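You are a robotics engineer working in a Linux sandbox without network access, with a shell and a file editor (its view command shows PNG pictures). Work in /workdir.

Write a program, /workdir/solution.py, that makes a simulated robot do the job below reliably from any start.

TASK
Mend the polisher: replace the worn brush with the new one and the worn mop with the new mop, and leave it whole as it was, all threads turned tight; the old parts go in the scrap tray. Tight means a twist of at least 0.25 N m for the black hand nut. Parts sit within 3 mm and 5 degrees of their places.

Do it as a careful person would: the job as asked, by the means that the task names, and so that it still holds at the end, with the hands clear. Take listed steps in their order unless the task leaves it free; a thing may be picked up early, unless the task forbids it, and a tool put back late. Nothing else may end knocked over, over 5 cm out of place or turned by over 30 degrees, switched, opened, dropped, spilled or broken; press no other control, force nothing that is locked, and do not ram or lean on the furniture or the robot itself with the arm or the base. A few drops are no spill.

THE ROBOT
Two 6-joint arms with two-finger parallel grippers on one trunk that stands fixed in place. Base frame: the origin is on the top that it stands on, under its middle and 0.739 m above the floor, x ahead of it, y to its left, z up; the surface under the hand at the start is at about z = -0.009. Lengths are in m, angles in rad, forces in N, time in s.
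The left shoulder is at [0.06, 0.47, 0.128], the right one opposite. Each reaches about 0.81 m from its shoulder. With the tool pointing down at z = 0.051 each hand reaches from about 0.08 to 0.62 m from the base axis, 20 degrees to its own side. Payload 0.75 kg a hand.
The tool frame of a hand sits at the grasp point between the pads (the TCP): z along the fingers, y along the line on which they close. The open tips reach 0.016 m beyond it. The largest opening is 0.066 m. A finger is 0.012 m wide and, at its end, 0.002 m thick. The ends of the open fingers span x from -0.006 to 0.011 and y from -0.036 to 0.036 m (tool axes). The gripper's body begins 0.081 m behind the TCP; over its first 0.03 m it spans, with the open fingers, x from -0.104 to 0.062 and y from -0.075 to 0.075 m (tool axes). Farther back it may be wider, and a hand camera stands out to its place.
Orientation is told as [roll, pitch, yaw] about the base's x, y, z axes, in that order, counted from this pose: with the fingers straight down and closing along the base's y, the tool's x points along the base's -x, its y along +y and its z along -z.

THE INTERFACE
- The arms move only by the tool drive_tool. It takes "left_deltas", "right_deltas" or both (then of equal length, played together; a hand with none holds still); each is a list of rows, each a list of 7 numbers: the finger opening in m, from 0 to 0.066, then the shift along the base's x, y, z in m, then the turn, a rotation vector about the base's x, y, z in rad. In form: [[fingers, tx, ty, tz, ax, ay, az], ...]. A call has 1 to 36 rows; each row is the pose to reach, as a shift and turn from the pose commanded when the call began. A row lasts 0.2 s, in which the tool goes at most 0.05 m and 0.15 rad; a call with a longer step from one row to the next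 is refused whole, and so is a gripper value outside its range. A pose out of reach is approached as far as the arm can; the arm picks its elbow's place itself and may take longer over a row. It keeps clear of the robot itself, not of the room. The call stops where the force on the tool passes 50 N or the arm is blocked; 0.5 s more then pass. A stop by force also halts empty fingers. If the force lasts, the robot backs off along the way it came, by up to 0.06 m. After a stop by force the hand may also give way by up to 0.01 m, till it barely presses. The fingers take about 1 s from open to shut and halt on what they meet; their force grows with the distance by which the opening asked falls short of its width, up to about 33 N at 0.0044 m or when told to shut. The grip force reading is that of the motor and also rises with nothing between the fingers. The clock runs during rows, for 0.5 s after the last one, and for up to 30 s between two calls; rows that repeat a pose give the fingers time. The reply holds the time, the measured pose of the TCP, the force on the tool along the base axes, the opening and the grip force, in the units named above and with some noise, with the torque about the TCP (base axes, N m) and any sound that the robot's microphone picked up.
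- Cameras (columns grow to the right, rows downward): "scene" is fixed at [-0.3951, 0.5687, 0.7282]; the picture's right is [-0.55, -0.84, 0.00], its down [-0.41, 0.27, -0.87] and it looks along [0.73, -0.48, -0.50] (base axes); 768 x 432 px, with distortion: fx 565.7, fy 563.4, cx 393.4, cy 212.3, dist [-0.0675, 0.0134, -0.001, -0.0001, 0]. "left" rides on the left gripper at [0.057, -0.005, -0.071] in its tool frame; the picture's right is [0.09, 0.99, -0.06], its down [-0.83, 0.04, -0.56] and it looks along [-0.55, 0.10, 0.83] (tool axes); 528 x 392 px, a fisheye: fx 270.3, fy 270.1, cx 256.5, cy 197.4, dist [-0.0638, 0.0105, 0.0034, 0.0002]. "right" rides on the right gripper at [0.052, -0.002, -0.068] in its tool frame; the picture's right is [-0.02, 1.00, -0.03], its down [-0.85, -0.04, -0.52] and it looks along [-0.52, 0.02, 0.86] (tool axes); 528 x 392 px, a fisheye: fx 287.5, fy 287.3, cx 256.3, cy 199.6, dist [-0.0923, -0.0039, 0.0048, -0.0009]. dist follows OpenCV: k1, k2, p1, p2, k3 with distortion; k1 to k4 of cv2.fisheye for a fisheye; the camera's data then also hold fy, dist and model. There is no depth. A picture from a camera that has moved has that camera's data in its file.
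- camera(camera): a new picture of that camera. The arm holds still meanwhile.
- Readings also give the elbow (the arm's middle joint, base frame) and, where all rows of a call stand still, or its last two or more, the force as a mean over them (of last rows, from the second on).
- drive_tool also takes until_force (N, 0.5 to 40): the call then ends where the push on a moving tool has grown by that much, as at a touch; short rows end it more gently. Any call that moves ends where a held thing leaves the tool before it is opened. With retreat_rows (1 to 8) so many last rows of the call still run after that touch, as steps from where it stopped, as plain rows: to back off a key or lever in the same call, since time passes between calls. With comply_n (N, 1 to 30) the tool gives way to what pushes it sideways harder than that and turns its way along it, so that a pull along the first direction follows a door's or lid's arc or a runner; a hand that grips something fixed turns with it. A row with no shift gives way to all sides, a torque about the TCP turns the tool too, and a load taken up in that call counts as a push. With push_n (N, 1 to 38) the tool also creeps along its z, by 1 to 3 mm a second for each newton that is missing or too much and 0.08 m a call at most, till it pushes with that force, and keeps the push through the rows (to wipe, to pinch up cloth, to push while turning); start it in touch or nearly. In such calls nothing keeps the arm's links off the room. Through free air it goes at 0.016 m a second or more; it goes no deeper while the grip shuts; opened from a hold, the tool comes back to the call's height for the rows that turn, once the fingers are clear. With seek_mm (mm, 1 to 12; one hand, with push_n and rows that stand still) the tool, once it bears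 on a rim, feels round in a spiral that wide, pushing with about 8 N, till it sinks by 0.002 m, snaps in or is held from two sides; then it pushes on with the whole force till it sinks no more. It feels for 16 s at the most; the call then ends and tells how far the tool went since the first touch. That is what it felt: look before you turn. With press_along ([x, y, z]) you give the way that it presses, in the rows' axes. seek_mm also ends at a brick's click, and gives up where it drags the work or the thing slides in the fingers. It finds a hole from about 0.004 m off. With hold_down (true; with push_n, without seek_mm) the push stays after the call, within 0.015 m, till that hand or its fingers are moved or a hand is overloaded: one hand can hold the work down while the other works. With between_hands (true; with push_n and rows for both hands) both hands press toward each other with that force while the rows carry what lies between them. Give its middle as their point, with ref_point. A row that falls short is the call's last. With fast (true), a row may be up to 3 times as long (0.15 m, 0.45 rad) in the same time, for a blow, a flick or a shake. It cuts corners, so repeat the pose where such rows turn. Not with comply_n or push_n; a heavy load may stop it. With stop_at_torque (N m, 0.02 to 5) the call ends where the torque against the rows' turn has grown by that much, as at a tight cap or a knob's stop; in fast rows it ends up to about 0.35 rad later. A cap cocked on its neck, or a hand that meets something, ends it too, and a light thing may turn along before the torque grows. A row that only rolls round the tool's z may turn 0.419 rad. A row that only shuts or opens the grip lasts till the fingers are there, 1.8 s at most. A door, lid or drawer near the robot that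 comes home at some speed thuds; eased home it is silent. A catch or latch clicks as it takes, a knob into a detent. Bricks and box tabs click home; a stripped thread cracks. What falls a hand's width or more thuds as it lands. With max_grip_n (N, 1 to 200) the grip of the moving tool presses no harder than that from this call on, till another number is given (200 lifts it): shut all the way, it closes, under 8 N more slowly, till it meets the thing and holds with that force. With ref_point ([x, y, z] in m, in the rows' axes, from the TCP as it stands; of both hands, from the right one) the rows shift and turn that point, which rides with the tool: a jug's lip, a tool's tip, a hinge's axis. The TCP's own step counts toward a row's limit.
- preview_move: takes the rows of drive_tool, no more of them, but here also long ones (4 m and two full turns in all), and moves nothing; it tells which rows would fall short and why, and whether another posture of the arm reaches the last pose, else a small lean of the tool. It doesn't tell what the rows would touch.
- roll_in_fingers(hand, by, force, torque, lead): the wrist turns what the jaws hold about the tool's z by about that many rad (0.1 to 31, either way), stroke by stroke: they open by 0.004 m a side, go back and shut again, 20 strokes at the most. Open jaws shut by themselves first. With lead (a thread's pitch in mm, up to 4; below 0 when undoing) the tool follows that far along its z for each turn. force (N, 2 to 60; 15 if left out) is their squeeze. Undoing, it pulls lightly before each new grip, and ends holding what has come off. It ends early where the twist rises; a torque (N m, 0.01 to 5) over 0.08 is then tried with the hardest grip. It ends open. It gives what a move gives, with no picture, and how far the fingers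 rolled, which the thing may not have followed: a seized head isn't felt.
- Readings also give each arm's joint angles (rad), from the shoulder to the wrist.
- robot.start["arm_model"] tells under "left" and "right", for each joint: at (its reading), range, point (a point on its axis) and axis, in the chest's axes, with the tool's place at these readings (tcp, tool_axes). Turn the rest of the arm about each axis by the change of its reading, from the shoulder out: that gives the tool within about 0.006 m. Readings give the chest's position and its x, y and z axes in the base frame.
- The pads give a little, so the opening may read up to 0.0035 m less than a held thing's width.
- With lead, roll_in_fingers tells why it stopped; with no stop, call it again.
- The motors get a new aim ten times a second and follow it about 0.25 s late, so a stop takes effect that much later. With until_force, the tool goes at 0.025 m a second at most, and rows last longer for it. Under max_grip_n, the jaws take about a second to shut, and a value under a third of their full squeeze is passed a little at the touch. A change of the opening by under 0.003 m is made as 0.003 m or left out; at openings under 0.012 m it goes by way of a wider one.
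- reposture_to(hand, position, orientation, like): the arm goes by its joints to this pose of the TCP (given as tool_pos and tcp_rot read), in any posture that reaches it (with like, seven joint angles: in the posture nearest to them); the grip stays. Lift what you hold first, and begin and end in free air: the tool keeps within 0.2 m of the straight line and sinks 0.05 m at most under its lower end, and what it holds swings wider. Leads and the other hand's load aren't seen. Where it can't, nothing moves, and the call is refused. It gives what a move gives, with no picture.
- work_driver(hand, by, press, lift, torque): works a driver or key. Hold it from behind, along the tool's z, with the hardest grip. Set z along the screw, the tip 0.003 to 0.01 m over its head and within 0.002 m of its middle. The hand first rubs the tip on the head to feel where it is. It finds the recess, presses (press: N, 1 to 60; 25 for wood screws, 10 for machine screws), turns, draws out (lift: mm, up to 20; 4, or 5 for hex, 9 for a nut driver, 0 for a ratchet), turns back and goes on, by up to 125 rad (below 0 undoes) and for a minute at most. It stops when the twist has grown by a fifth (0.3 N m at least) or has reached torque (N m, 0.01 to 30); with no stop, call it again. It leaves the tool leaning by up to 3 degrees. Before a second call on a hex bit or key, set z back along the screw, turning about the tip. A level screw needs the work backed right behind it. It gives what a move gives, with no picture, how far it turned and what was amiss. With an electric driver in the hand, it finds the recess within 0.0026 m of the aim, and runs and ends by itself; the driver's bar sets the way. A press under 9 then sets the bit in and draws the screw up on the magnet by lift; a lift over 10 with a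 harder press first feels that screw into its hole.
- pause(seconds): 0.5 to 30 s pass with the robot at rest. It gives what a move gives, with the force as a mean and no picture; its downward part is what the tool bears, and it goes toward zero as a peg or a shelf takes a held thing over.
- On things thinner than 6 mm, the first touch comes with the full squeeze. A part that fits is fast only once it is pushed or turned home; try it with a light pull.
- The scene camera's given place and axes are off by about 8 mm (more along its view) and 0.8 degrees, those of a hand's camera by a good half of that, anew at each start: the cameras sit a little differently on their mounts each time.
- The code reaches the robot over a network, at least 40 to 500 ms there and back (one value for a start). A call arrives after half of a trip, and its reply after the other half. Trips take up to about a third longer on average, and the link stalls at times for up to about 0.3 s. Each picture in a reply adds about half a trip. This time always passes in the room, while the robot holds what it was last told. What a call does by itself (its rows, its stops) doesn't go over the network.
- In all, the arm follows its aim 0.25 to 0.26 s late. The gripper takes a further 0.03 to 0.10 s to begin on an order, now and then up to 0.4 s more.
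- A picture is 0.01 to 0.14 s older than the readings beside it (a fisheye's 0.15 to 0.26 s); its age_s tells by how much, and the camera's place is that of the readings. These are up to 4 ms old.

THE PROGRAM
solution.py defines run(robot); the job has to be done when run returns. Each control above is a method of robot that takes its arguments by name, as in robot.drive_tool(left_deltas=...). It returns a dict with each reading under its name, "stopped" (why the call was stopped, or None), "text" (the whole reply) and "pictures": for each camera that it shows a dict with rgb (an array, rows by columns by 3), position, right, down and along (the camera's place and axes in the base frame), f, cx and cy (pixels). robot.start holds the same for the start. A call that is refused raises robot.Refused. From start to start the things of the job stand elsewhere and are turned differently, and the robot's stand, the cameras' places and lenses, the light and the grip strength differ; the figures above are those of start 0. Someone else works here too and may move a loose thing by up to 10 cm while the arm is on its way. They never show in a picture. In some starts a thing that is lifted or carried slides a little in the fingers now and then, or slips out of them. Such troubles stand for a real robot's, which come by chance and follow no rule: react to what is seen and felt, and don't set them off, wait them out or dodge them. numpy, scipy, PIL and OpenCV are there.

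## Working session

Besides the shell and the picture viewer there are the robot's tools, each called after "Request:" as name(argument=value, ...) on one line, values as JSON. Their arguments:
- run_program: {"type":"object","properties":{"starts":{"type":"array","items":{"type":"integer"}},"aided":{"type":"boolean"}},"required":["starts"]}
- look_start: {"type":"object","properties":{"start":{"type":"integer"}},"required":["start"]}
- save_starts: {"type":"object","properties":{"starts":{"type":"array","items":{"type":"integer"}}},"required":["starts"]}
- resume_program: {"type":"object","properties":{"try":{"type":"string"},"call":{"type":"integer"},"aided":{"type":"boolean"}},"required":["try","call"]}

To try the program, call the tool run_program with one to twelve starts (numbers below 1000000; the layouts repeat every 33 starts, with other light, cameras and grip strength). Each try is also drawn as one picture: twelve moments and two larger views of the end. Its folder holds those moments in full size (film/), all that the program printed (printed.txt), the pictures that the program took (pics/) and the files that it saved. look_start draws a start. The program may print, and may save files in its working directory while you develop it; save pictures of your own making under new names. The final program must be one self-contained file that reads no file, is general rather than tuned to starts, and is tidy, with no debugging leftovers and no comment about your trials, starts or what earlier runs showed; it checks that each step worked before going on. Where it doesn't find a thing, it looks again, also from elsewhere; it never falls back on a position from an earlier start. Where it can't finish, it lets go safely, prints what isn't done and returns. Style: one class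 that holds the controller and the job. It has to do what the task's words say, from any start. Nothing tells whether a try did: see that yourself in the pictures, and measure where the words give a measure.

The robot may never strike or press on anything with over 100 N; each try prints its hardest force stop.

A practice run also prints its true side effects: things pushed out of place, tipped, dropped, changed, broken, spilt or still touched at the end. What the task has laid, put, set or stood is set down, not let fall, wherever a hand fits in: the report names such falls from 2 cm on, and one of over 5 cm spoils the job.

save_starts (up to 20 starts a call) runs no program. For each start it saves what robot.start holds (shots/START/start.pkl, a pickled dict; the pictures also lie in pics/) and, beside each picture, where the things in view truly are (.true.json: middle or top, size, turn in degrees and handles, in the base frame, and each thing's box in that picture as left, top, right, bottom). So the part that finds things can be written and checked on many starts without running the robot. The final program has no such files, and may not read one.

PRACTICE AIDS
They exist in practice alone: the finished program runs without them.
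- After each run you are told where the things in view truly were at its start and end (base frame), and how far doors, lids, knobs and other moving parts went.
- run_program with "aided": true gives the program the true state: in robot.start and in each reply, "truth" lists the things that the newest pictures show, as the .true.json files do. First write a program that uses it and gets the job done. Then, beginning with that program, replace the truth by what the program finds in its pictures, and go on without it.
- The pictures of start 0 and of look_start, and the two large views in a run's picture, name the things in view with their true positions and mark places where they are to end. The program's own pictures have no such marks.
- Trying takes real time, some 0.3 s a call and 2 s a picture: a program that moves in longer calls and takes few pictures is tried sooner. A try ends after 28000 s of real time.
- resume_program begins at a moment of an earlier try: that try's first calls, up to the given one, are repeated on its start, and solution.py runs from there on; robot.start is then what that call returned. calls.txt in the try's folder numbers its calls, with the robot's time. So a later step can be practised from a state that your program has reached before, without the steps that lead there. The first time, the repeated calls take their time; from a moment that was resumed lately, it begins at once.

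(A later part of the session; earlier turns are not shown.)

View /workdir/m1.png

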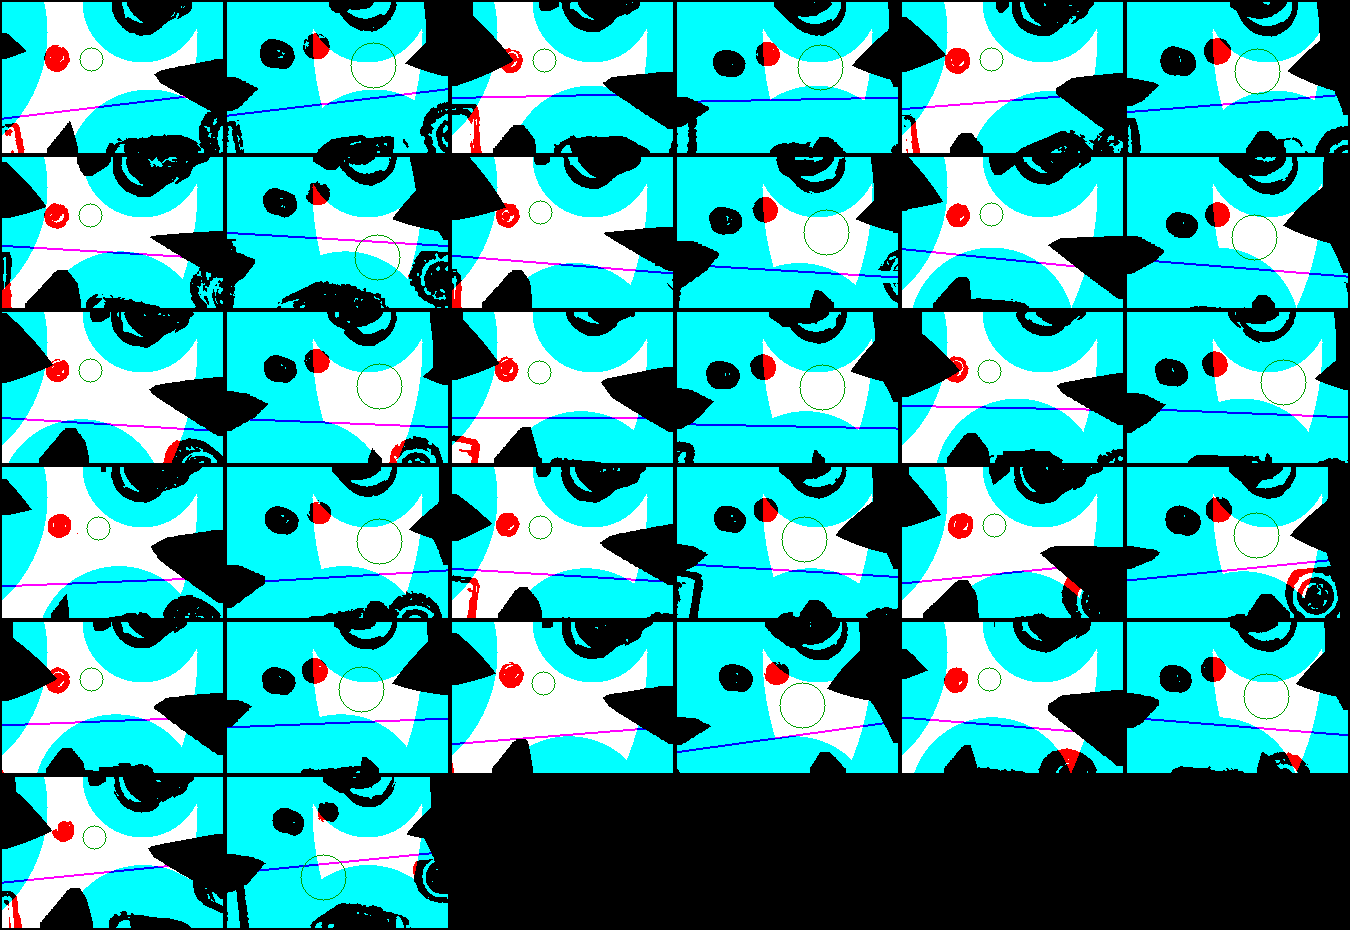

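```bash
cd /workdir && wc -l src/*.py && cat src/a_head.py
```

```text
  433 src/a_head.py
  265 src/b_motion.py
  586 src/c_job.py
 1284 total
"""Mends the polisher: swaps its worn brush and mop for new ones and tightens the hand nut.

Each arm first calibrates its joints and its camera from a few pictures. Parts are then found
by fitting their outlines to the pictures. The right hand does all the work at the spindle; the
left hand brings the new parts to a free place on the table that both can reach.
"""
from dataclasses import dataclass
from types import SimpleNamespace

import cv2
import numpy as np
from scipy.spatial.transform import Rotation

UP = np.array([0.0, 0.0, 1.0])
FINGERS_DOWN = np.diag([-1.0, 1.0, -1.0])
JOINTS = [0, 1, 3, 4, 5, 6]
DEAD_BAND = np.array([1.8, 3.0, 4.0, 2.0, 2.0, 1.0]) * 1e-3
LOAD_BAND = np.array([0.0, 16.0, 10.0, 0.0, 0.0, 0.0]) * 1e-3
SAG = np.array([0.0, -30.0, -28.0, 0.0, 0.0, 0.0]) * 1e-3
LEAST_STEP = np.array([0.5, 2.0, 2.0, 1.5, 1.0, 1.0]) * 1e-3
WIDE_OPEN = 0.066
FINGER_TIP = np.array([0.003, 0.0, 0.0157])
TIP_HALF_WIDTH = 0.005
WRIST_TO_TCP = 0.2
ARM_LENGTH = 0.6057
ELBOW_RADIUS = 0.32
ELBOW_ANGLE = 0.275
ELBOW_ROOM = 0.066
HAND_BODY = np.array([[-0.107, -0.078, -0.25], [0.068, 0.078, -0.075]])
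CARRY_HEIGHT = 0.1
POLISHER_BERTH = 0.19
TRUNK_BERTH = 0.12
BOARD_THICKNESS = 0.009
SPINDLE_HEIGHT = 206.5
SURELY_THREADED = 5.0
THREAD_PITCH = 1.5
FULL_STROKE = 5.8
NUT_OPENING = 0.056
LIGHT_GRIP = 12
FULL_GRIP = 200
SEATED_TWIST = 0.25
LEAST_TWIST = 0.35
FIRM_TWIST = 0.44
TIGHT_TWIST = 0.52
MOST_TRIES = 8


@dataclass(eq=False)
class Shape:
    """A round part in mm at scale 1, with z = 0 at its top.

    A tier is a cylinder (radius, bottom, top, depth of its six lobes), and a ring is a further
    visible circle (radius, z). A mark (radius, z, weight) is a circle that is redder or, with a
    weight below 0, less red than the rest; together the marks are at least as red as the tint.
    Tiers that belong to the cover only hide the part.
    """
    name: str
    tiers: tuple
    rings: tuple = ()
    marks: tuple = ()
    tint: float = -0.3
    cover: tuple = ()

    @property
    def height(self):
        return -self.tiers[-1][1]

    @property
    def radius(self):
        return max(tier[0] for tier in self.tiers)

    def raised(self, by):
        return Shape(self.name, tuple((r, low + by, high + by, lobes) for r, low, high, lobes in self.tiers),
                     tuple((r, z + by) for r, z in self.rings))


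SPINDLE = Shape("spindle", ((3.9, -1.5, 0, 0), (4.8, -19, -2.5, 0), (5.6, -90, -21, 0)))
NUT = Shape("hand nut", ((17.6, -13, 0, 0.03), (11.5, -19, -13, 0)), ((4.9, 0),), ((11, 0, -1),))
FLANGE = Shape("flange", ((13.15, -9.5, 0, 0), (20.5, -12, -9.5, 0)), ((6, 0),), NUT.marks)
NEW_MOP = Shape("new mop", ((15.5, -11.6, 0, 0), (47.3, -30, -12, 0)), ((6, 0), (21.2, -11.6)),
                ((18.4, -11.6, 1), (34, -12, -1)), 0.25)
WORN_MOP = Shape("worn mop", (NEW_MOP.tiers[0], (41.8, -30, -12, 0)), NEW_MOP.rings, NEW_MOP.marks, 0.15)
NEW_BRUSH = Shape("new brush", ((15.5, -12, 0, 0), (45.8, -34, -13.5, 0)), ((6, 0), (26.9, -12)),
                  ((36, -13.5, 1), (21, -12, -0.5), (65, -34, -0.5)), 0.12)
WORN_BRUSH = Shape("worn brush", (NEW_BRUSH.tiers[0], (39, -34, -13.5, 0)), NEW_BRUSH.rings)
BLACK_BRUSH = Shape("black brush", NEW_BRUSH.tiers, NEW_BRUSH.rings)
STACK_BOTTOM = -124.5
TRAY_SIZE = np.array([0.25, 0.13])
PARKING = {NUT: (0.115, -0.185), FLANGE: (0.115, -0.115)}
HANDOVER = (0.125, 0.02)


def stack_top(parts):
    return STACK_BOTTOM + sum(part.height for part in parts)


def stack_of(parts):
    """The spindle with the upper two of these parts, as one shape with z = 0 at the spindle's tip."""
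    layers = [SPINDLE] + [part.raised(stack_top(parts[:k + 1])) for k, part in enumerate(parts)][-2:]
    return Shape("polisher", sum((layer.tiers for layer in layers), ()), sum((layer.rings for layer in layers), ()))


def unit(v):
    return v / np.maximum(np.linalg.norm(v, axis=-1, keepdims=True), 1e-12)


def turn(vector):
    return cv2.Rodrigues(np.asarray(vector, float))[0]


def turn_vector(matrix):
    return Rotation.from_matrix(matrix).as_rotvec()


def turn_onto(a, b):
    """The smallest rotation that takes direction a to direction b."""
    axis = np.cross(a, b)
    return turn(unit(axis) * np.arctan2(np.linalg.norm(axis), np.dot(a, b)))


def orthonormal(columns):
    u, _, v = np.linalg.svd(np.array(columns, float).T)
    return u @ v


def tool_axes(heading, lean=0.0, roll=0.0):
    """Fingers down, rolled about their length, then leaning with their tips toward the heading."""
    return turn(heading * UP) @ turn([0, -lean, 0]) @ turn(roll * UP) @ FINGERS_DOWN


def kept_off(point, middle, berth):
    """The point, moved straight away from the middle if it is nearer than the berth."""
    return middle + unit(point - middle) * max(np.linalg.norm(point - middle), berth)


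def lattice(*axes):
    return np.stack(np.meshgrid(*axes, indexing="ij"), -1)


def span(half, step):
    count = int(round(half / step))
    return np.arange(-count, count + 1) * step


def forward(arm, joints, with_jacobian=False):
    """Position and axes of the tool at these joint angles."""
    rot, shift, axes, points = np.eye(3), arm.chest, [], []
    for axis, point, angle in zip(arm.axes, arm.points, joints - arm.model_joints):
        axes.append(rot @ axis)
        points.append(rot @ point + shift)
        step = turn(axis * angle)
        shift = shift + rot @ (point - step @ point)
        rot = rot @ step
    pose = rot @ arm.model_tcp + shift, rot @ arm.model_axes
    if with_jacobian:
        return *pose, np.hstack([np.cross(axes, pose[0] - np.array(points)), axes]).T
    return pose


def inverse(arm, position, axes, joints):
    """The joint angles for a tool pose, in the posture of the given ones."""
    for _ in range(60):
        at, rot, jacobian = forward(arm, joints, True)
        error = np.r_[position - at, turn_vector(axes @ rot.T)]
        if np.linalg.norm(error) < 1e-6:
            if np.all((joints > arm.limits[:, 0]) & (joints < arm.limits[:, 1])):
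                return joints
            break
        step = np.linalg.solve(jacobian.T @ jacobian + 1e-6 * np.eye(6), jacobian.T @ error)
        joints = joints + step * min(1.0, 0.3 / np.abs(step).max())
        joints[2] = max(joints[2], 0.3)
    raise RuntimeError(f"the {arm.side} hand can't reach {np.round(position, 3)}")


def leaned(arm, position, axes, lean):
    return turn(lean * np.cross(unit((position - arm.shoulder) * [1, 1, 0]), UP)) @ axes


def needed_lean(arm, position, axes, margin=0.0):
    """The least further lean that keeps the elbow bent and off the wall beside the right shoulder."""
    for lean in sorted(span(0.8, 0.005), key=abs):
        wrist = position - WRIST_TO_TCP * leaned(arm, position, axes, lean)[:, 2] - arm.shoulder
        reach = np.linalg.norm(wrist)
        if reach < ARM_LENGTH - 0.005 - margin:
            slope = np.arcsin(wrist[2] / reach) + np.arccos(reach / ARM_LENGTH) + ELBOW_ANGLE
            elbow = arm.shoulder[1] + ELBOW_RADIUS * np.cos(slope) * unit(wrist[:2])[1]
            if elbow > -abs(arm.shoulder[1]) - ELBOW_ROOM + margin:
                return lean
    raise RuntimeError(f"the {arm.side} hand can't reach {np.round(position, 3)}")


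def in_steps(start, poses, pace):
    """Poses a row apart on the straight ways from the start through the given ones."""
    steps = []
    for (at, rot), (position, axes) in zip([start] + poses, poses):
        shift, twist = position - at, turn_vector(axes @ rot.T)
        count = int(max(np.linalg.norm(shift) / pace, np.linalg.norm(twist) / 0.1) + 0.999)
        steps += [(at + part * shift, turn(part * twist) @ rot) for part in np.linspace(0, 1, count + 1)[1:]]
    return steps or [start]


def fisheye_gain(lens, angle):
    k, square = lens["dist"], angle * angle
    return 1 + square * (k[0] + square * (k[1] + square * (k[2] + square * k[3])))


def project(view, points):
    lens, local = view.lens, (points - view.eye) @ view.axes
    radius = np.hypot(local[..., 0], local[..., 1]) + 1e-12
    angle = np.minimum(np.arctan2(radius, local[..., 2]), 1.5)
    spread = (angle * fisheye_gain(lens, angle) / radius)[..., None]
    return local[..., :2] * spread * [lens["f"], lens["fy"]] + [lens["cx"], lens["cy"]]


def sight_lines(lens, pixels):
    """Unit rays through these pixels, in the camera's axes."""
    flat = (pixels - [lens["cx"], lens["cy"]]) / [lens["f"], lens["fy"]]
    angle = radius = np.linalg.norm(flat, axis=-1, keepdims=True)
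    for _ in range(12):
        angle = radius / fisheye_gain(lens, angle)
    return np.concatenate([unit(flat) * np.sin(angle), np.cos(angle)], -1)


def sample(image, pixels, mode=cv2.INTER_LINEAR):
    return cv2.remap(image, pixels.astype(np.float32), None, mode)


def tone(rgb):
    """A lightly smoothed picture in which the grain is about as strong in light and shade."""
    return cv2.GaussianBlur(16 * np.sqrt(rgb.astype(np.float32) + 4), (0, 0), 0.9)


def redness(colours):
    return np.log((colours[..., 0] + 6) / (colours[..., 1] + 6))


def edge_field(image):
    """Per pixel, the doubled angle of the edge's normal as a vector up to 1 long."""
    soft = cv2.GaussianBlur(image, (0, 0), 0.8)
    gx, gy = cv2.Sobel(soft, -1, 1, 0) / 8, cv2.Sobel(soft, -1, 0, 1) / 8
    xx, yy, xy = (gx * gx).sum(2), (gy * gy).sum(2), (gx * gy).sum(2)
    return np.dstack([xx - yy, 2 * xy]) / (xx + yy + 16)[..., None]


def edge_normals(view, points, tangents):
    pixels = project(view, points)
    return pixels, unit(project(view, points + 1e-4 * tangents) - pixels)[..., ::-1] * [1, -1]


def nearest_edges(view, pixels, normals, reach):
    """How far along each normal the picture's edge lies, and how much to trust it."""
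    steps = np.arange(-reach - 1, reach + 1.01, 0.25)
    line = pixels[:, None] + normals[:, None] * steps[:, None]
    profile = sample(view.tone, line, cv2.INTER_CUBIC)
    slope = np.linalg.norm(profile[:, 4:] - profile[:, :-4], axis=2)
    peaks = slope[:, 1:-1] * (slope[:, 1:-1] > slope[:, :-2]) * (slope[:, 1:-1] >= slope[:, 2:])
    steps = steps[3:-3]
    best = (np.sqrt(peaks) / (1 + (steps / reach) ** 2)).argmax(1)
    strength = peaks[np.arange(len(best)), best] ** 2
    return steps[best], strength / (strength + 25) * sample(view.clear, line, cv2.INTER_NEAREST).min(1)


def circle(radius, z, lobes=0.0):
    angles = np.linspace(0, 2 * np.pi, 48, endpoint=False)
    radii = radius * (1 + lobes * np.cos(6 * angles))
    points = np.c_[radii * np.cos(angles), radii * np.sin(angles), np.full(48, z)]
    return points, unit(np.roll(points, -1, 0) - np.roll(points, 1, 0))


def part_axes(state):
    """A part's state is its top's middle (3), its tilt (2), its turn and its scale."""
    return turn([state[3], state[4], 0]) @ turn(state[5] * UP)


def part_state(top, axes, scale):
    tilt = turn_onto(UP, axes[:, 2])
    return np.r_[top, turn_vector(tilt)[:2], turn_vector(tilt.T @ axes)[2], scale]


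def on_part(state, points):
    return state[:3] + 1e-3 * state[6] * np.asarray(points) @ part_axes(state).T


def outline(shape, state, view):
    """Points on the shape's edges that it doesn't hide from the camera, and their tangents."""
    eye = (view.eye - state[:3]) @ part_axes(state) / (1e-3 * state[6])
    curves = [circle(*ring) for ring in shape.rings]
    for radius, bottom, top, lobes in shape.tiers:
        curves += [circle(radius, bottom, lobes), circle(radius, top, lobes)]
        rim = curves[-1][0][:, :2]
        side = unit(rim - eye[:2]) @ [eye[1], -eye[0]]
        heights = np.linspace(bottom, top, max(6, int((top - bottom) / 2)))[1:-1, None]
        if np.hypot(*eye[:2]) > 1.5 * radius:
            curves += [(np.r_[rim[k], 0] + heights * UP, UP + 0 * heights)
                       for k in (side.argmin(), side.argmax())]
    points, tangents = (np.concatenate(column) for column in zip(*curves))
    ray = eye - points
    rise = np.where(np.abs(ray[:, 2]) < 1e-6, 1e-6, ray[:, 2])
    closest = -(points[:, :2] * ray[:, :2]).sum(1) / (ray[:, :2] ** 2).sum(1)
    seen = np.ones(len(points), bool)
    for radius, bottom, top, lobes in shape.tiers + shape.cover:
        ends = (np.array([[bottom], [top]]) - 0.2 - points[:, 2]) / rise
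        first, last = np.maximum(ends.min(0), 0), ends.max(0)
        passing = points + ray * np.clip(closest, first, last)[:, None]
        seen &= (last <= first) | (np.hypot(passing[:, 0], passing[:, 1]) > radius * (0.99 - lobes))
    return points[seen], tangents[seen] @ part_axes(state).T


def agreement(shape, state, views, shifts=np.zeros((1, 3))):
    """How well the pictures' edges follow the outline (0 to 1), for each shift of the part."""
    total, shown, count = 0.0, 0.0, 0
    for view in views:
        points, tangents = (column[::2] for column in outline(shape, state, view))
        points = on_part(state, points)
        x, y = edge_normals(view, points, tangents)[1].T
        pixels = project(view, points + shifts[:, None])
        field = sample(view.field, pixels)
        total = total + field[..., 0] @ (x * x - y * y) + field[..., 1] @ (2 * x * y)
        shown = shown + sample(view.clear, pixels, cv2.INTER_NEAREST).sum(1)
        count += len(points)
    return total / np.maximum(shown, 0.6 * count)


def colouring(shape, state, views, shifts=np.zeros((1, 3))):
    """How plainly the pictures show the shape's coloured marks, for each shift of the part."""
    total = np.zeros(len(shifts))
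    for radius, z, weight in shape.marks:
        points = on_part(state, circle(radius, z)[0][::3]) + shifts[:, None]
        colours, shown = map(np.array, zip(*(plan_view(view, points) for view in views)))
        total += weight * (redness(colours) * shown).sum((0, 2)) / np.maximum(shown.sum((0, 2)), 8)
    return total


def best_shift(shape, state, views, across, upward, step):
    shifts = lattice(span(across, step), span(across, step), span(upward, step)).reshape(-1, 3)
    scores = [agreement(shape, state, views, some) + 0.3 * colouring(shape, state, views, some)
              for some in np.array_split(shifts, len(shifts) // 4000 + 1)]
    return state + np.r_[shifts[np.concatenate(scores).argmax()], np.zeros(4)]


def refine(shape, state, views, doubt, reaches=(5, 4, 3, 3, 2, 2, 2)):
    """Draws the outline onto the pictures' edges; doubt is how far each number may be off."""
    first, doubt = state, np.asarray(doubt) + 1e-7
    for reach in reaches:
        matrix, vector = np.eye(7), (first - state) / doubt
        for view in views:
            points, tangents = outline(shape, state, view)
            pixels, normals = edge_normals(view, on_part(state, points), tangents)
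            error, trust = nearest_edges(view, pixels, normals, reach)
            slopes = np.array([((project(view, on_part(state + nudge, points)) - pixels) * normals).sum(1)
                               for nudge in np.diag(1e-3 * doubt)]) * 1e3
            weighted = slopes * trust / (1 + (error / (0.35 * reach)) ** 2)
            matrix, vector = matrix + weighted @ slopes.T, vector + weighted @ error
        state = state + doubt * np.linalg.solve(matrix, vector)
    return state


def fit_stack(parts, state, views, across, upward, scale_doubt=0.0):
    """Fits the spindle with these parts on it: how well they fit, its state and the nut's top."""
    shape, top = stack_of([part for part in parts if part is not NUT]), stack_top(parts)
    shape.cover = NUT.raised(top + 3).tiers * (NUT in parts)
    state = best_shift(shape, state, views[::1 + len(views) // 4], across, upward, 0.002)
    state = refine(shape, state, views, [0.01, 0.01, 0.3 * upward, 0, 0, 0, scale_doubt])
    fit = SimpleNamespace(parts=parts, state=state, score=agreement(shape, state, views)[0])
    if NUT in parts:
        seated = np.r_[on_part(state, top * UP), 0, 0, 0, state[6]]
        rises, turns = np.arange(-2, 18, 0.5)[:, None] * 1e-3 * UP, np.arange(8) * np.pi / 24
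        scores = np.array([agreement(NUT, seated + yaw * np.eye(7)[5], views, rises) for yaw in turns])
        yaw, rise = np.unravel_index(scores.argmax(), scores.shape)
        nut = refine(NUT, seated + np.r_[rises[rise], 0, 0, turns[yaw], 0], views,
                     [0, 0, 0.002, 0, 0, 0.1, 0], (3, 2, 2))
        fit.score = min(fit.score, agreement(NUT, nut, views)[0])
        fit.nut_top, state[5] = nut[2], nut[5]
        fit.nut = agreement(NUT, nut, views)[0]  #D
    return fit


def finger_edges(gap):
    """Points and tangents on the outline of the finger ends, in tool axes."""
    corner = np.array([-1.9, 0, 15.7])
    lines = [(corner, [7.9, 0, 15.7], 8), (corner, [-6.9, 0, -14.3], 12),
             ([7.9, 2.1, 15.7], [13.1, 12.4, -9.3], 12)]
    points = np.concatenate([np.linspace(a, b, n + 4)[2:-2] for a, b, n in lines]) * 1e-3 + [0, gap / 2, 0]
    tangents = np.concatenate([np.tile(unit(np.subtract(b, a)), (n, 1)) for a, b, n in lines])
    return np.r_[points, points * [1, -1, 1]], np.r_[tangents, tangents * [1, -1, 1]]


def unhidden(camera, gap, size):
    """Marks the pixels inside the lens's circle that the fingers don't cover."""
    clear = np.zeros(size, np.uint8)
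    cv2.circle(clear, (int(camera.lens["cx"]), int(camera.lens["cy"])), 262, 1, -1)
    clear[:3] = clear[-3:] = clear[:, :3] = clear[:, -3:] = 0
    finger = np.array([[-3, 0, 16.5], [9, 0, 16.5], [9, 3.5, 16.5], [19, 24, -30], [24, 45, -40],
                       [-9, 0, -20], [-14, 0, -60], [-14, 45, -60]]) * 1e-3 + [0, gap / 2 - 0.0005, 0]
    for side in (1, -1):
        corners = project(camera, finger * [1, side, 1]).round().astype(np.int32)
        cv2.fillConvexPoly(clear, cv2.convexHull(corners), 0)
    return clear


def matched_rays(views):
    """For each spot that two pictures share: both pictures' numbers, both rays and a weight."""
    finder = cv2.SIFT_create(1200, contrastThreshold=0.015, enable_precise_upscale=True)
    spots, matches = [], []
    for view in views:
        keys, looks = finder.detectAndCompute(cv2.cvtColor(view.rgb, cv2.COLOR_RGB2GRAY), view.clear)
        spots.append((keys, np.sqrt(looks / looks.sum(1, keepdims=True))) if len(keys) > 1 else None)
    for a, b in zip(*np.tril_indices(len(views), -1)):
        if spots[a] and spots[b]:
            for best, second in cv2.BFMatcher().knnMatch(spots[a][1], spots[b][1], k=2):
                here, there = spots[a][0][best.queryIdx], spots[b][0][best.trainIdx]
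                if best.distance < 0.8 * second.distance and np.hypot(*np.subtract(here.pt, there.pt)) > 5:
                    matches.append((a, b, here.pt, there.pt, 1 / np.hypot(1, here.size / 6)))
    if len(matches) < 100:
        raise RuntimeError("the pictures show too little to calibrate the arm")
    a, b, here, there, weight = map(np.array, zip(*matches))
    return a, b, sight_lines(views[0].lens, here), sight_lines(views[0].lens, there), weight


def plan_view(view, points):
    """The colours that the picture shows at these points, and which of them it does show."""
    pixels = project(view, points)
    return sample(view.tone, pixels) ** 2 / 256, sample(view.clear, pixels, cv2.INTER_NEAREST) > 0


def crispness(view, ground):
    """How crisp an edge the picture shows at each point of a grid, or -1 where it shows nothing."""
    colours, shown = plan_view(view, ground)
    shade = np.log(colours + 6)
    detail = np.linalg.norm(cv2.GaussianBlur(shade, (0, 0), 0.6) - cv2.GaussianBlur(shade, (0, 0), 1.3), axis=2)
    return np.where(cv2.erode(shown * 1.0, np.ones((9, 9))), cv2.GaussianBlur(detail, (0, 0), 0.8), -1)
```

```bash
cd /workdir && cat src/b_motion.py
```

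```text
class PolisherMender:
    """The arms' controller and the job. Poses are true ones, in the calibrated frame of their arm."""

    def __init__(self, robot):
        self.robot = robot
        self.left, self.right = self.new_arm("left", 0.3), self.new_arm("right", 0.0)
        self.spindle = np.array([0.0, 0, 0, 0, 0, 0, 0.975])
        self.board = 0.0
        self.nut_rise = 0.0
        self.mounted = [BLACK_BRUSH, WORN_BRUSH, WORN_MOP, FLANGE, NUT]
        self.places = {}
        self.tray = None

    @property
    def scale(self):
        return self.spindle[6]

    def height(self, part):
        return 1e-3 * self.scale * part.height

    # Readings and motion

    def new_arm(self, side, easy_lean):
        start = self.robot.start
        model, picture = start["arm_model"][side], start["pictures"][side]
        arm = SimpleNamespace(
            side=side, chest=np.array([0, 0, start["chest position"][2]]),
            axes=unit(np.array(model["axis"])[JOINTS]), points=np.array(model["point"])[JOINTS],
            limits=np.array(model["range"])[JOINTS],
            model_joints=np.array(model["at"])[JOINTS], model_tcp=np.array(model["tcp"]),
            model_axes=orthonormal(model["tool_axes"]), offsets=np.zeros(6),
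            opening=WIDE_OPEN, easy_lean=easy_lean, trims=np.zeros((2, 6)), command_known=False, held=None)
        arm.shoulder = arm.points[1] + arm.chest
        arm.points[5] = arm.model_tcp
        arm.axes[5] = arm.model_axes[:, 2] * np.sign(arm.model_axes[:, 2] @ arm.axes[5])
        self.read(arm, start)
        arm.command = arm.goal = arm.joints
        position, axes = self.pose(arm)
        arm.camera = SimpleNamespace(
            lens={key: picture[key] for key in ("f", "fy", "cx", "cy", "dist")},
            eye=axes.T @ (picture["position"] - position),
            axes=axes.T @ orthonormal([picture["right"], picture["down"], picture["along"]]))
        return arm

    @staticmethod
    def read(arm, reply):
        """Keeps the readings; the tool's pose sharpens the coarsely told joint angles."""
        joints = np.array(reply[f"{arm.side}_joint angles"])[JOINTS]
        axes = Rotation.from_euler("xyz", reply[f"{arm.side}_tcp_rot"]).as_matrix() @ FINGERS_DOWN
        at, rot, jacobian = forward(arm, joints, True)
        error = np.r_[reply[f"{arm.side}_tool_pos"] - at, turn_vector(axes @ rot.T)]
        weighted = jacobian.T * np.repeat([12.0, 1.0], 3)
        arm.joints = joints + np.linalg.solve(weighted @ jacobian + np.eye(6), weighted @ error)
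        arm.gap = reply[f"{arm.side}_finger_gap"]
        arm.force = np.array(reply[f"{arm.side}_wrist_force"])
        arm.torque = np.array(reply[f"{arm.side}_ft_torque"])

    @staticmethod
    def pose(arm):
        return forward(arm, arm.joints + arm.offsets)

    @staticmethod
    def heading(arm, point):
        return np.arctan2(point[1] - arm.shoulder[1], point[0] - arm.shoulder[0])

    def drive(self, arm, commands, **options):
        """Sends one row for each set of joint angles; tells whether a torque stop ended them."""
        for first in range(0, len(commands), 36):
            origin, axes = forward(arm, arm.command)
            poses = [forward(arm, joints) for joints in commands[first:first + 36]]
            rows = [[float(value) for value in (arm.opening, *(at - origin), *turn_vector(rot @ axes.T))]
                    for at, rot in poses]
            reply = self.robot.drive_tool(**{f"{arm.side}_deltas": rows}, **options)
            self.read(arm, reply)
            arm.command, stopped = commands[first + len(rows) - 1], reply["stopped"] or ""
            if "out of reach" in reply["text"]:
                stopped = f"the {arm.side} hand fell short of its aim"
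            if stopped:
                self.forget_commands()
            if arm.held and (arm.gap < 0.015 or "left the tool" in stopped):
                part, arm.held = arm.held.part, None
                self.places[part] = np.r_[self.pose(arm)[0][:2], self.board]
                raise RuntimeError(f"the {part.name} slipped out of the fingers")
            if "the torque grew" in stopped:
                return True
            if stopped:
                raise RuntimeError(stopped)
        return False

    def forget_commands(self):
        """After a stop, both arms are commanded to about where they stand."""
        for arm in (self.left, self.right):
            arm.command, arm.goal, arm.command_known = arm.joints, arm.joints, False

    def command_pose(self, arm, position, axes):
        """Rows count from the commanded pose; where that isn't known, this commands one outright."""
        arm.command = inverse(arm, position, axes, arm.joints)
        self.read(arm, self.robot.reposture_to(
            hand=arm.side, position=position.tolist(), like=np.insert(arm.command, 2, 0).tolist(),
            orientation=Rotation.from_matrix(axes @ FINGERS_DOWN).as_euler("xyz").tolist()))
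        arm.goal, arm.command_known = arm.joints, True

    def take_command(self, arm):
        if not arm.command_known:
            self.command_pose(arm, *forward(arm, arm.joints + self.lead(arm, arm.joints, np.zeros(6))))

    @staticmethod
    def lead(arm, joints, way):
        """How far each joint's command has to lie ahead of it, for its sag and its friction."""
        position, axes = forward(arm, joints)
        load = np.hypot(*(position - WRIST_TO_TCP * axes[:, 2] - arm.shoulder)[:2])
        return load * SAG + way * (DEAD_BAND + load * LOAD_BAND) + np.where(way > 0, *arm.trims) * (way != 0)

    def follow(self, arm, path, learn=0.0, **options):
        """Runs through joint readings. In free air, a part of what they fall short by is learnt."""
        commands, turned_at, way = [], arm.goal, np.zeros(6)
        for joints in path:
            moved = joints - turned_at
            way = np.where(np.abs(moved) > LEAST_STEP, np.sign(moved), way)
            turned_at = np.where(moved * way > 0, joints, turned_at)
            commands.append(joints + np.where(way, self.lead(arm, joints, way), arm.command - arm.goal))
        arm.goal = path[-1]
        stopped = self.drive(arm, commands + commands[-1:], **options)
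        if learn:
            learnt = learn * (arm.goal - arm.joints) * [way > 0, way < 0]
            arm.trims, arm.goal = np.clip(arm.trims + learnt, -0.012, 0.012), arm.joints
        return stopped

    def route(self, arm, poses, pace=0.03, free=True):
        """Moves the tool in straight lines through these poses."""
        self.take_command(arm)
        path = [arm.goal + arm.offsets]
        start = forward(arm, path[0])
        poses = [(at, leaned(arm, at, rot, needed_lean(arm, at, rot))) for at, rot in in_steps(start, poses, pace)]
        for pose in in_steps(start, poses, pace):
            path.append(inverse(arm, *pose, path[-1]))
        self.follow(arm, np.array(path[1:]) - arm.offsets, 0.3 * free)

    def line(self, arm, position, axes, pace=0.03, free=True):
        self.route(arm, [(position, axes)], pace, free)

    def shift(self, arm, by, pace=0.01):
        """Moves the tool on where it may touch something; tells how far it stays behind."""
        position, axes = forward(arm, arm.goal + arm.offsets)
        self.line(arm, position + by, axes, pace, free=False)
        return (position + by - self.pose(arm)[0]) @ unit(by)

    def bear(self, arm, weight):
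        """Bears down where the hand is: at 1 it is about to sink against its friction, at -1 to rise."""
        arm.goal = arm.joints
        self.drive(arm, [arm.joints + self.lead(arm, arm.joints, weight * np.array([0, 1, 1, 0, 0, 0]))])

    def roll(self, arm, angle, pace=0.39, **options):
        """Turns the wrist alone to this angle, clockwise as seen from above."""
        count = int(abs(angle - arm.goal[5]) / pace) + 1
        path = np.linspace(arm.goal, np.r_[arm.goal[:5], angle], count + 1)[1:]
        return self.follow(arm, path, **options)

    def lean_for(self, arm, point):
        """How far the fingers lean outward at this point: more where the arm is stretched."""
        lean = np.clip(2.5 * (np.hypot(*(point - arm.shoulder)[:2]) - 0.26), -0.25, arm.easy_lean)
        return lean + needed_lean(arm, point, tool_axes(self.heading(arm, point), lean), 0.004)

    def travel(self, arm, position, axes=None):
        """Goes up, across and down to a pose, round the polisher if that is in the way."""
        if axes is None:
            axes = tool_axes(self.heading(arm, position), self.lean_for(arm, position))
        at, rot = self.pose(arm)
        length = np.linalg.norm((position - at)[:2])
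        height = CARRY_HEIGHT if length > 0.04 else max(at[2], position[2])
        first, last = np.maximum(at, [-1, -1, height]), np.maximum(position, [-1, -1, height])
        part = np.clip((self.spindle[:2] - at[:2]) @ (position - at)[:2] / (length ** 2 + 1e-9), 0, 1)
        passing = first + part * (last - first)
        if self.near_polisher(at, 0.1) or self.near_polisher(position, 0.1):
            part = POLISHER_BERTH / max(length, POLISHER_BERTH)
            part = part if first[2] > last[2] else 1 - part
            passing = np.maximum(first + part * (last - first), [-1, -1, max(first[2], last[2])])
        elif 0 < part < 1 and passing[2] < self.spindle[2] + 0.03:
            passing[:2] = kept_off(passing[:2], self.spindle[:2], POLISHER_BERTH)
        between = turn(part * turn_vector(axes @ rot.T)) @ rot
        self.route(arm, [(first, rot), (passing, between), (last, axes), (position, axes)])

    def near_polisher(self, point, within):
        return np.linalg.norm(point[:2] - self.spindle[:2]) < within

    def centre(self, arm, point, target, within):
        """Brings a point that rides with the tool over the target, by the two joints that stick least."""
        way = np.zeros(6)
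        for _ in range(10):
            position, axes, jacobian = forward(arm, arm.joints + arm.offsets, True)
            error = (target - position - axes @ point)[:2]
            if np.linalg.norm(error) < within:
                break
            levers = jacobian[:3] + np.cross(jacobian[3:].T, axes @ point).T
            step = np.zeros(6)
            step[[0, 4]] = np.linalg.solve(levers[:2, [0, 4]], error)
            step[np.abs(step) * np.linalg.norm(levers, axis=0) < 0.7 * within] = 0
            before, way = way, np.where(step, np.sign(step), way)
            self.drive(arm, [arm.command + 0.8 * step + 0.7 * DEAD_BAND * (way - before)] * 2)
        arm.goal = arm.joints

    def set_fingers(self, arm, opening, force=FULL_GRIP):
        arm.opening, arm.held = min(opening, WIDE_OPEN), None
        self.drive(arm, [arm.command], max_grip_n=force)

    # Seeing

    def look(self, arm):
        rgb = np.ascontiguousarray(self.robot.camera(camera=arm.side)["pictures"][arm.side]["rgb"], np.uint8)
        return self.place_view(arm, SimpleNamespace(rgb=rgb, tone=tone(rgb), lens=arm.camera.lens,
                                                    joints=arm.joints, gap=arm.gap))

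    @staticmethod
    def place_view(arm, view):
        position, axes = forward(arm, view.joints + arm.offsets)
        view.eye, view.axes = position + axes @ arm.camera.eye, axes @ arm.camera.axes
        view.clear = unhidden(arm.camera, view.gap, view.rgb.shape[:2])
        view.field = edge_field(view.tone) * view.clear[..., None]
        return view

    def calibrate(self, arm, views):
        """Finds the joints' offsets and the camera's seat.

        They are those at which rays to the same spot meet and the fingers are where they are seen.
        """
        a, b, rays_a, rays_b, weight = matched_rays(views)
        told = arm.camera
        blend = np.mean([view.tone for view in views], 0)
        fingers = SimpleNamespace(tone=blend, clear=np.ones(blend.shape[:2], np.uint8), **vars(told))
        points, tangents = finger_edges(WIDE_OPEN)
        shifts = lattice(*[span(0.012, 0.0008)] * 3).reshape(-1, 3)
        x, y = edge_normals(fingers, points, tangents)[1].T
        field = sample(edge_field(blend / 2), project(fingers, points - shifts[:, None]))
        shift = shifts[(field[..., 0] @ (x * x - y * y) + field[..., 1] @ (2 * x * y)).argmax()]
        pixels, normals = edge_normals(fingers, points - shift, tangents)
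        beside, trust = nearest_edges(fingers, pixels, normals, 3)

        def unpack(values):
            return np.r_[0, values[:5]], SimpleNamespace(lens=told.lens, eye=told.eye + values[5:8],
                                                         axes=turn(values[8:]) @ told.axes)

        def misfit(values):
            offsets, camera = unpack(values)
            at, rot = map(np.array, zip(*(forward(arm, view.joints + offsets) for view in views)))
            eyes, axes = at + rot @ camera.eye, rot @ camera.axes
            first, second = np.einsum("nij,nj->ni", axes[a], rays_a), np.einsum("nij,nj->ni", axes[b], rays_b)
            plane, other = np.cross(eyes[a] - eyes[b], first), np.cross(eyes[a] - eyes[b], second)
            apart = (plane * second).sum(1) / np.sqrt((plane ** 2 + other ** 2).sum(1))
            off_finger = ((project(camera, points) - pixels) * normals).sum(1) - beside
            return np.r_[told.lens["f"] * weight * apart, trust * off_finger]

        doubt = np.r_[0.006, 0.006, [0.05] * 3, [0.004] * 3, [0.005] * 3]
        values = np.r_[np.zeros(5), shift, np.zeros(3)]
        for slack in np.repeat([15, 5, 1.5, 0.7, 0.5], 4):
            error = misfit(values)
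            slopes = np.array([misfit(values + nudge) - error for nudge in np.diag(1e-3 * doubt)]) * 1e3
            weighted = slopes / (slack + error ** 2 / slack) ** 2
            values = values - doubt * np.linalg.solve(weighted @ slopes.T + np.eye(11),
                                                      weighted @ error + values / doubt)
        if np.mean(np.abs(misfit(values)) < 0.7) < 0.25:
            raise RuntimeError(f"the {arm.side} arm's pictures don't agree with each other")
        arm.offsets, arm.camera = unpack(values)
        arm.limits = arm.limits + arm.offsets[:, None]
        return [self.place_view(arm, view) for view in views]
```

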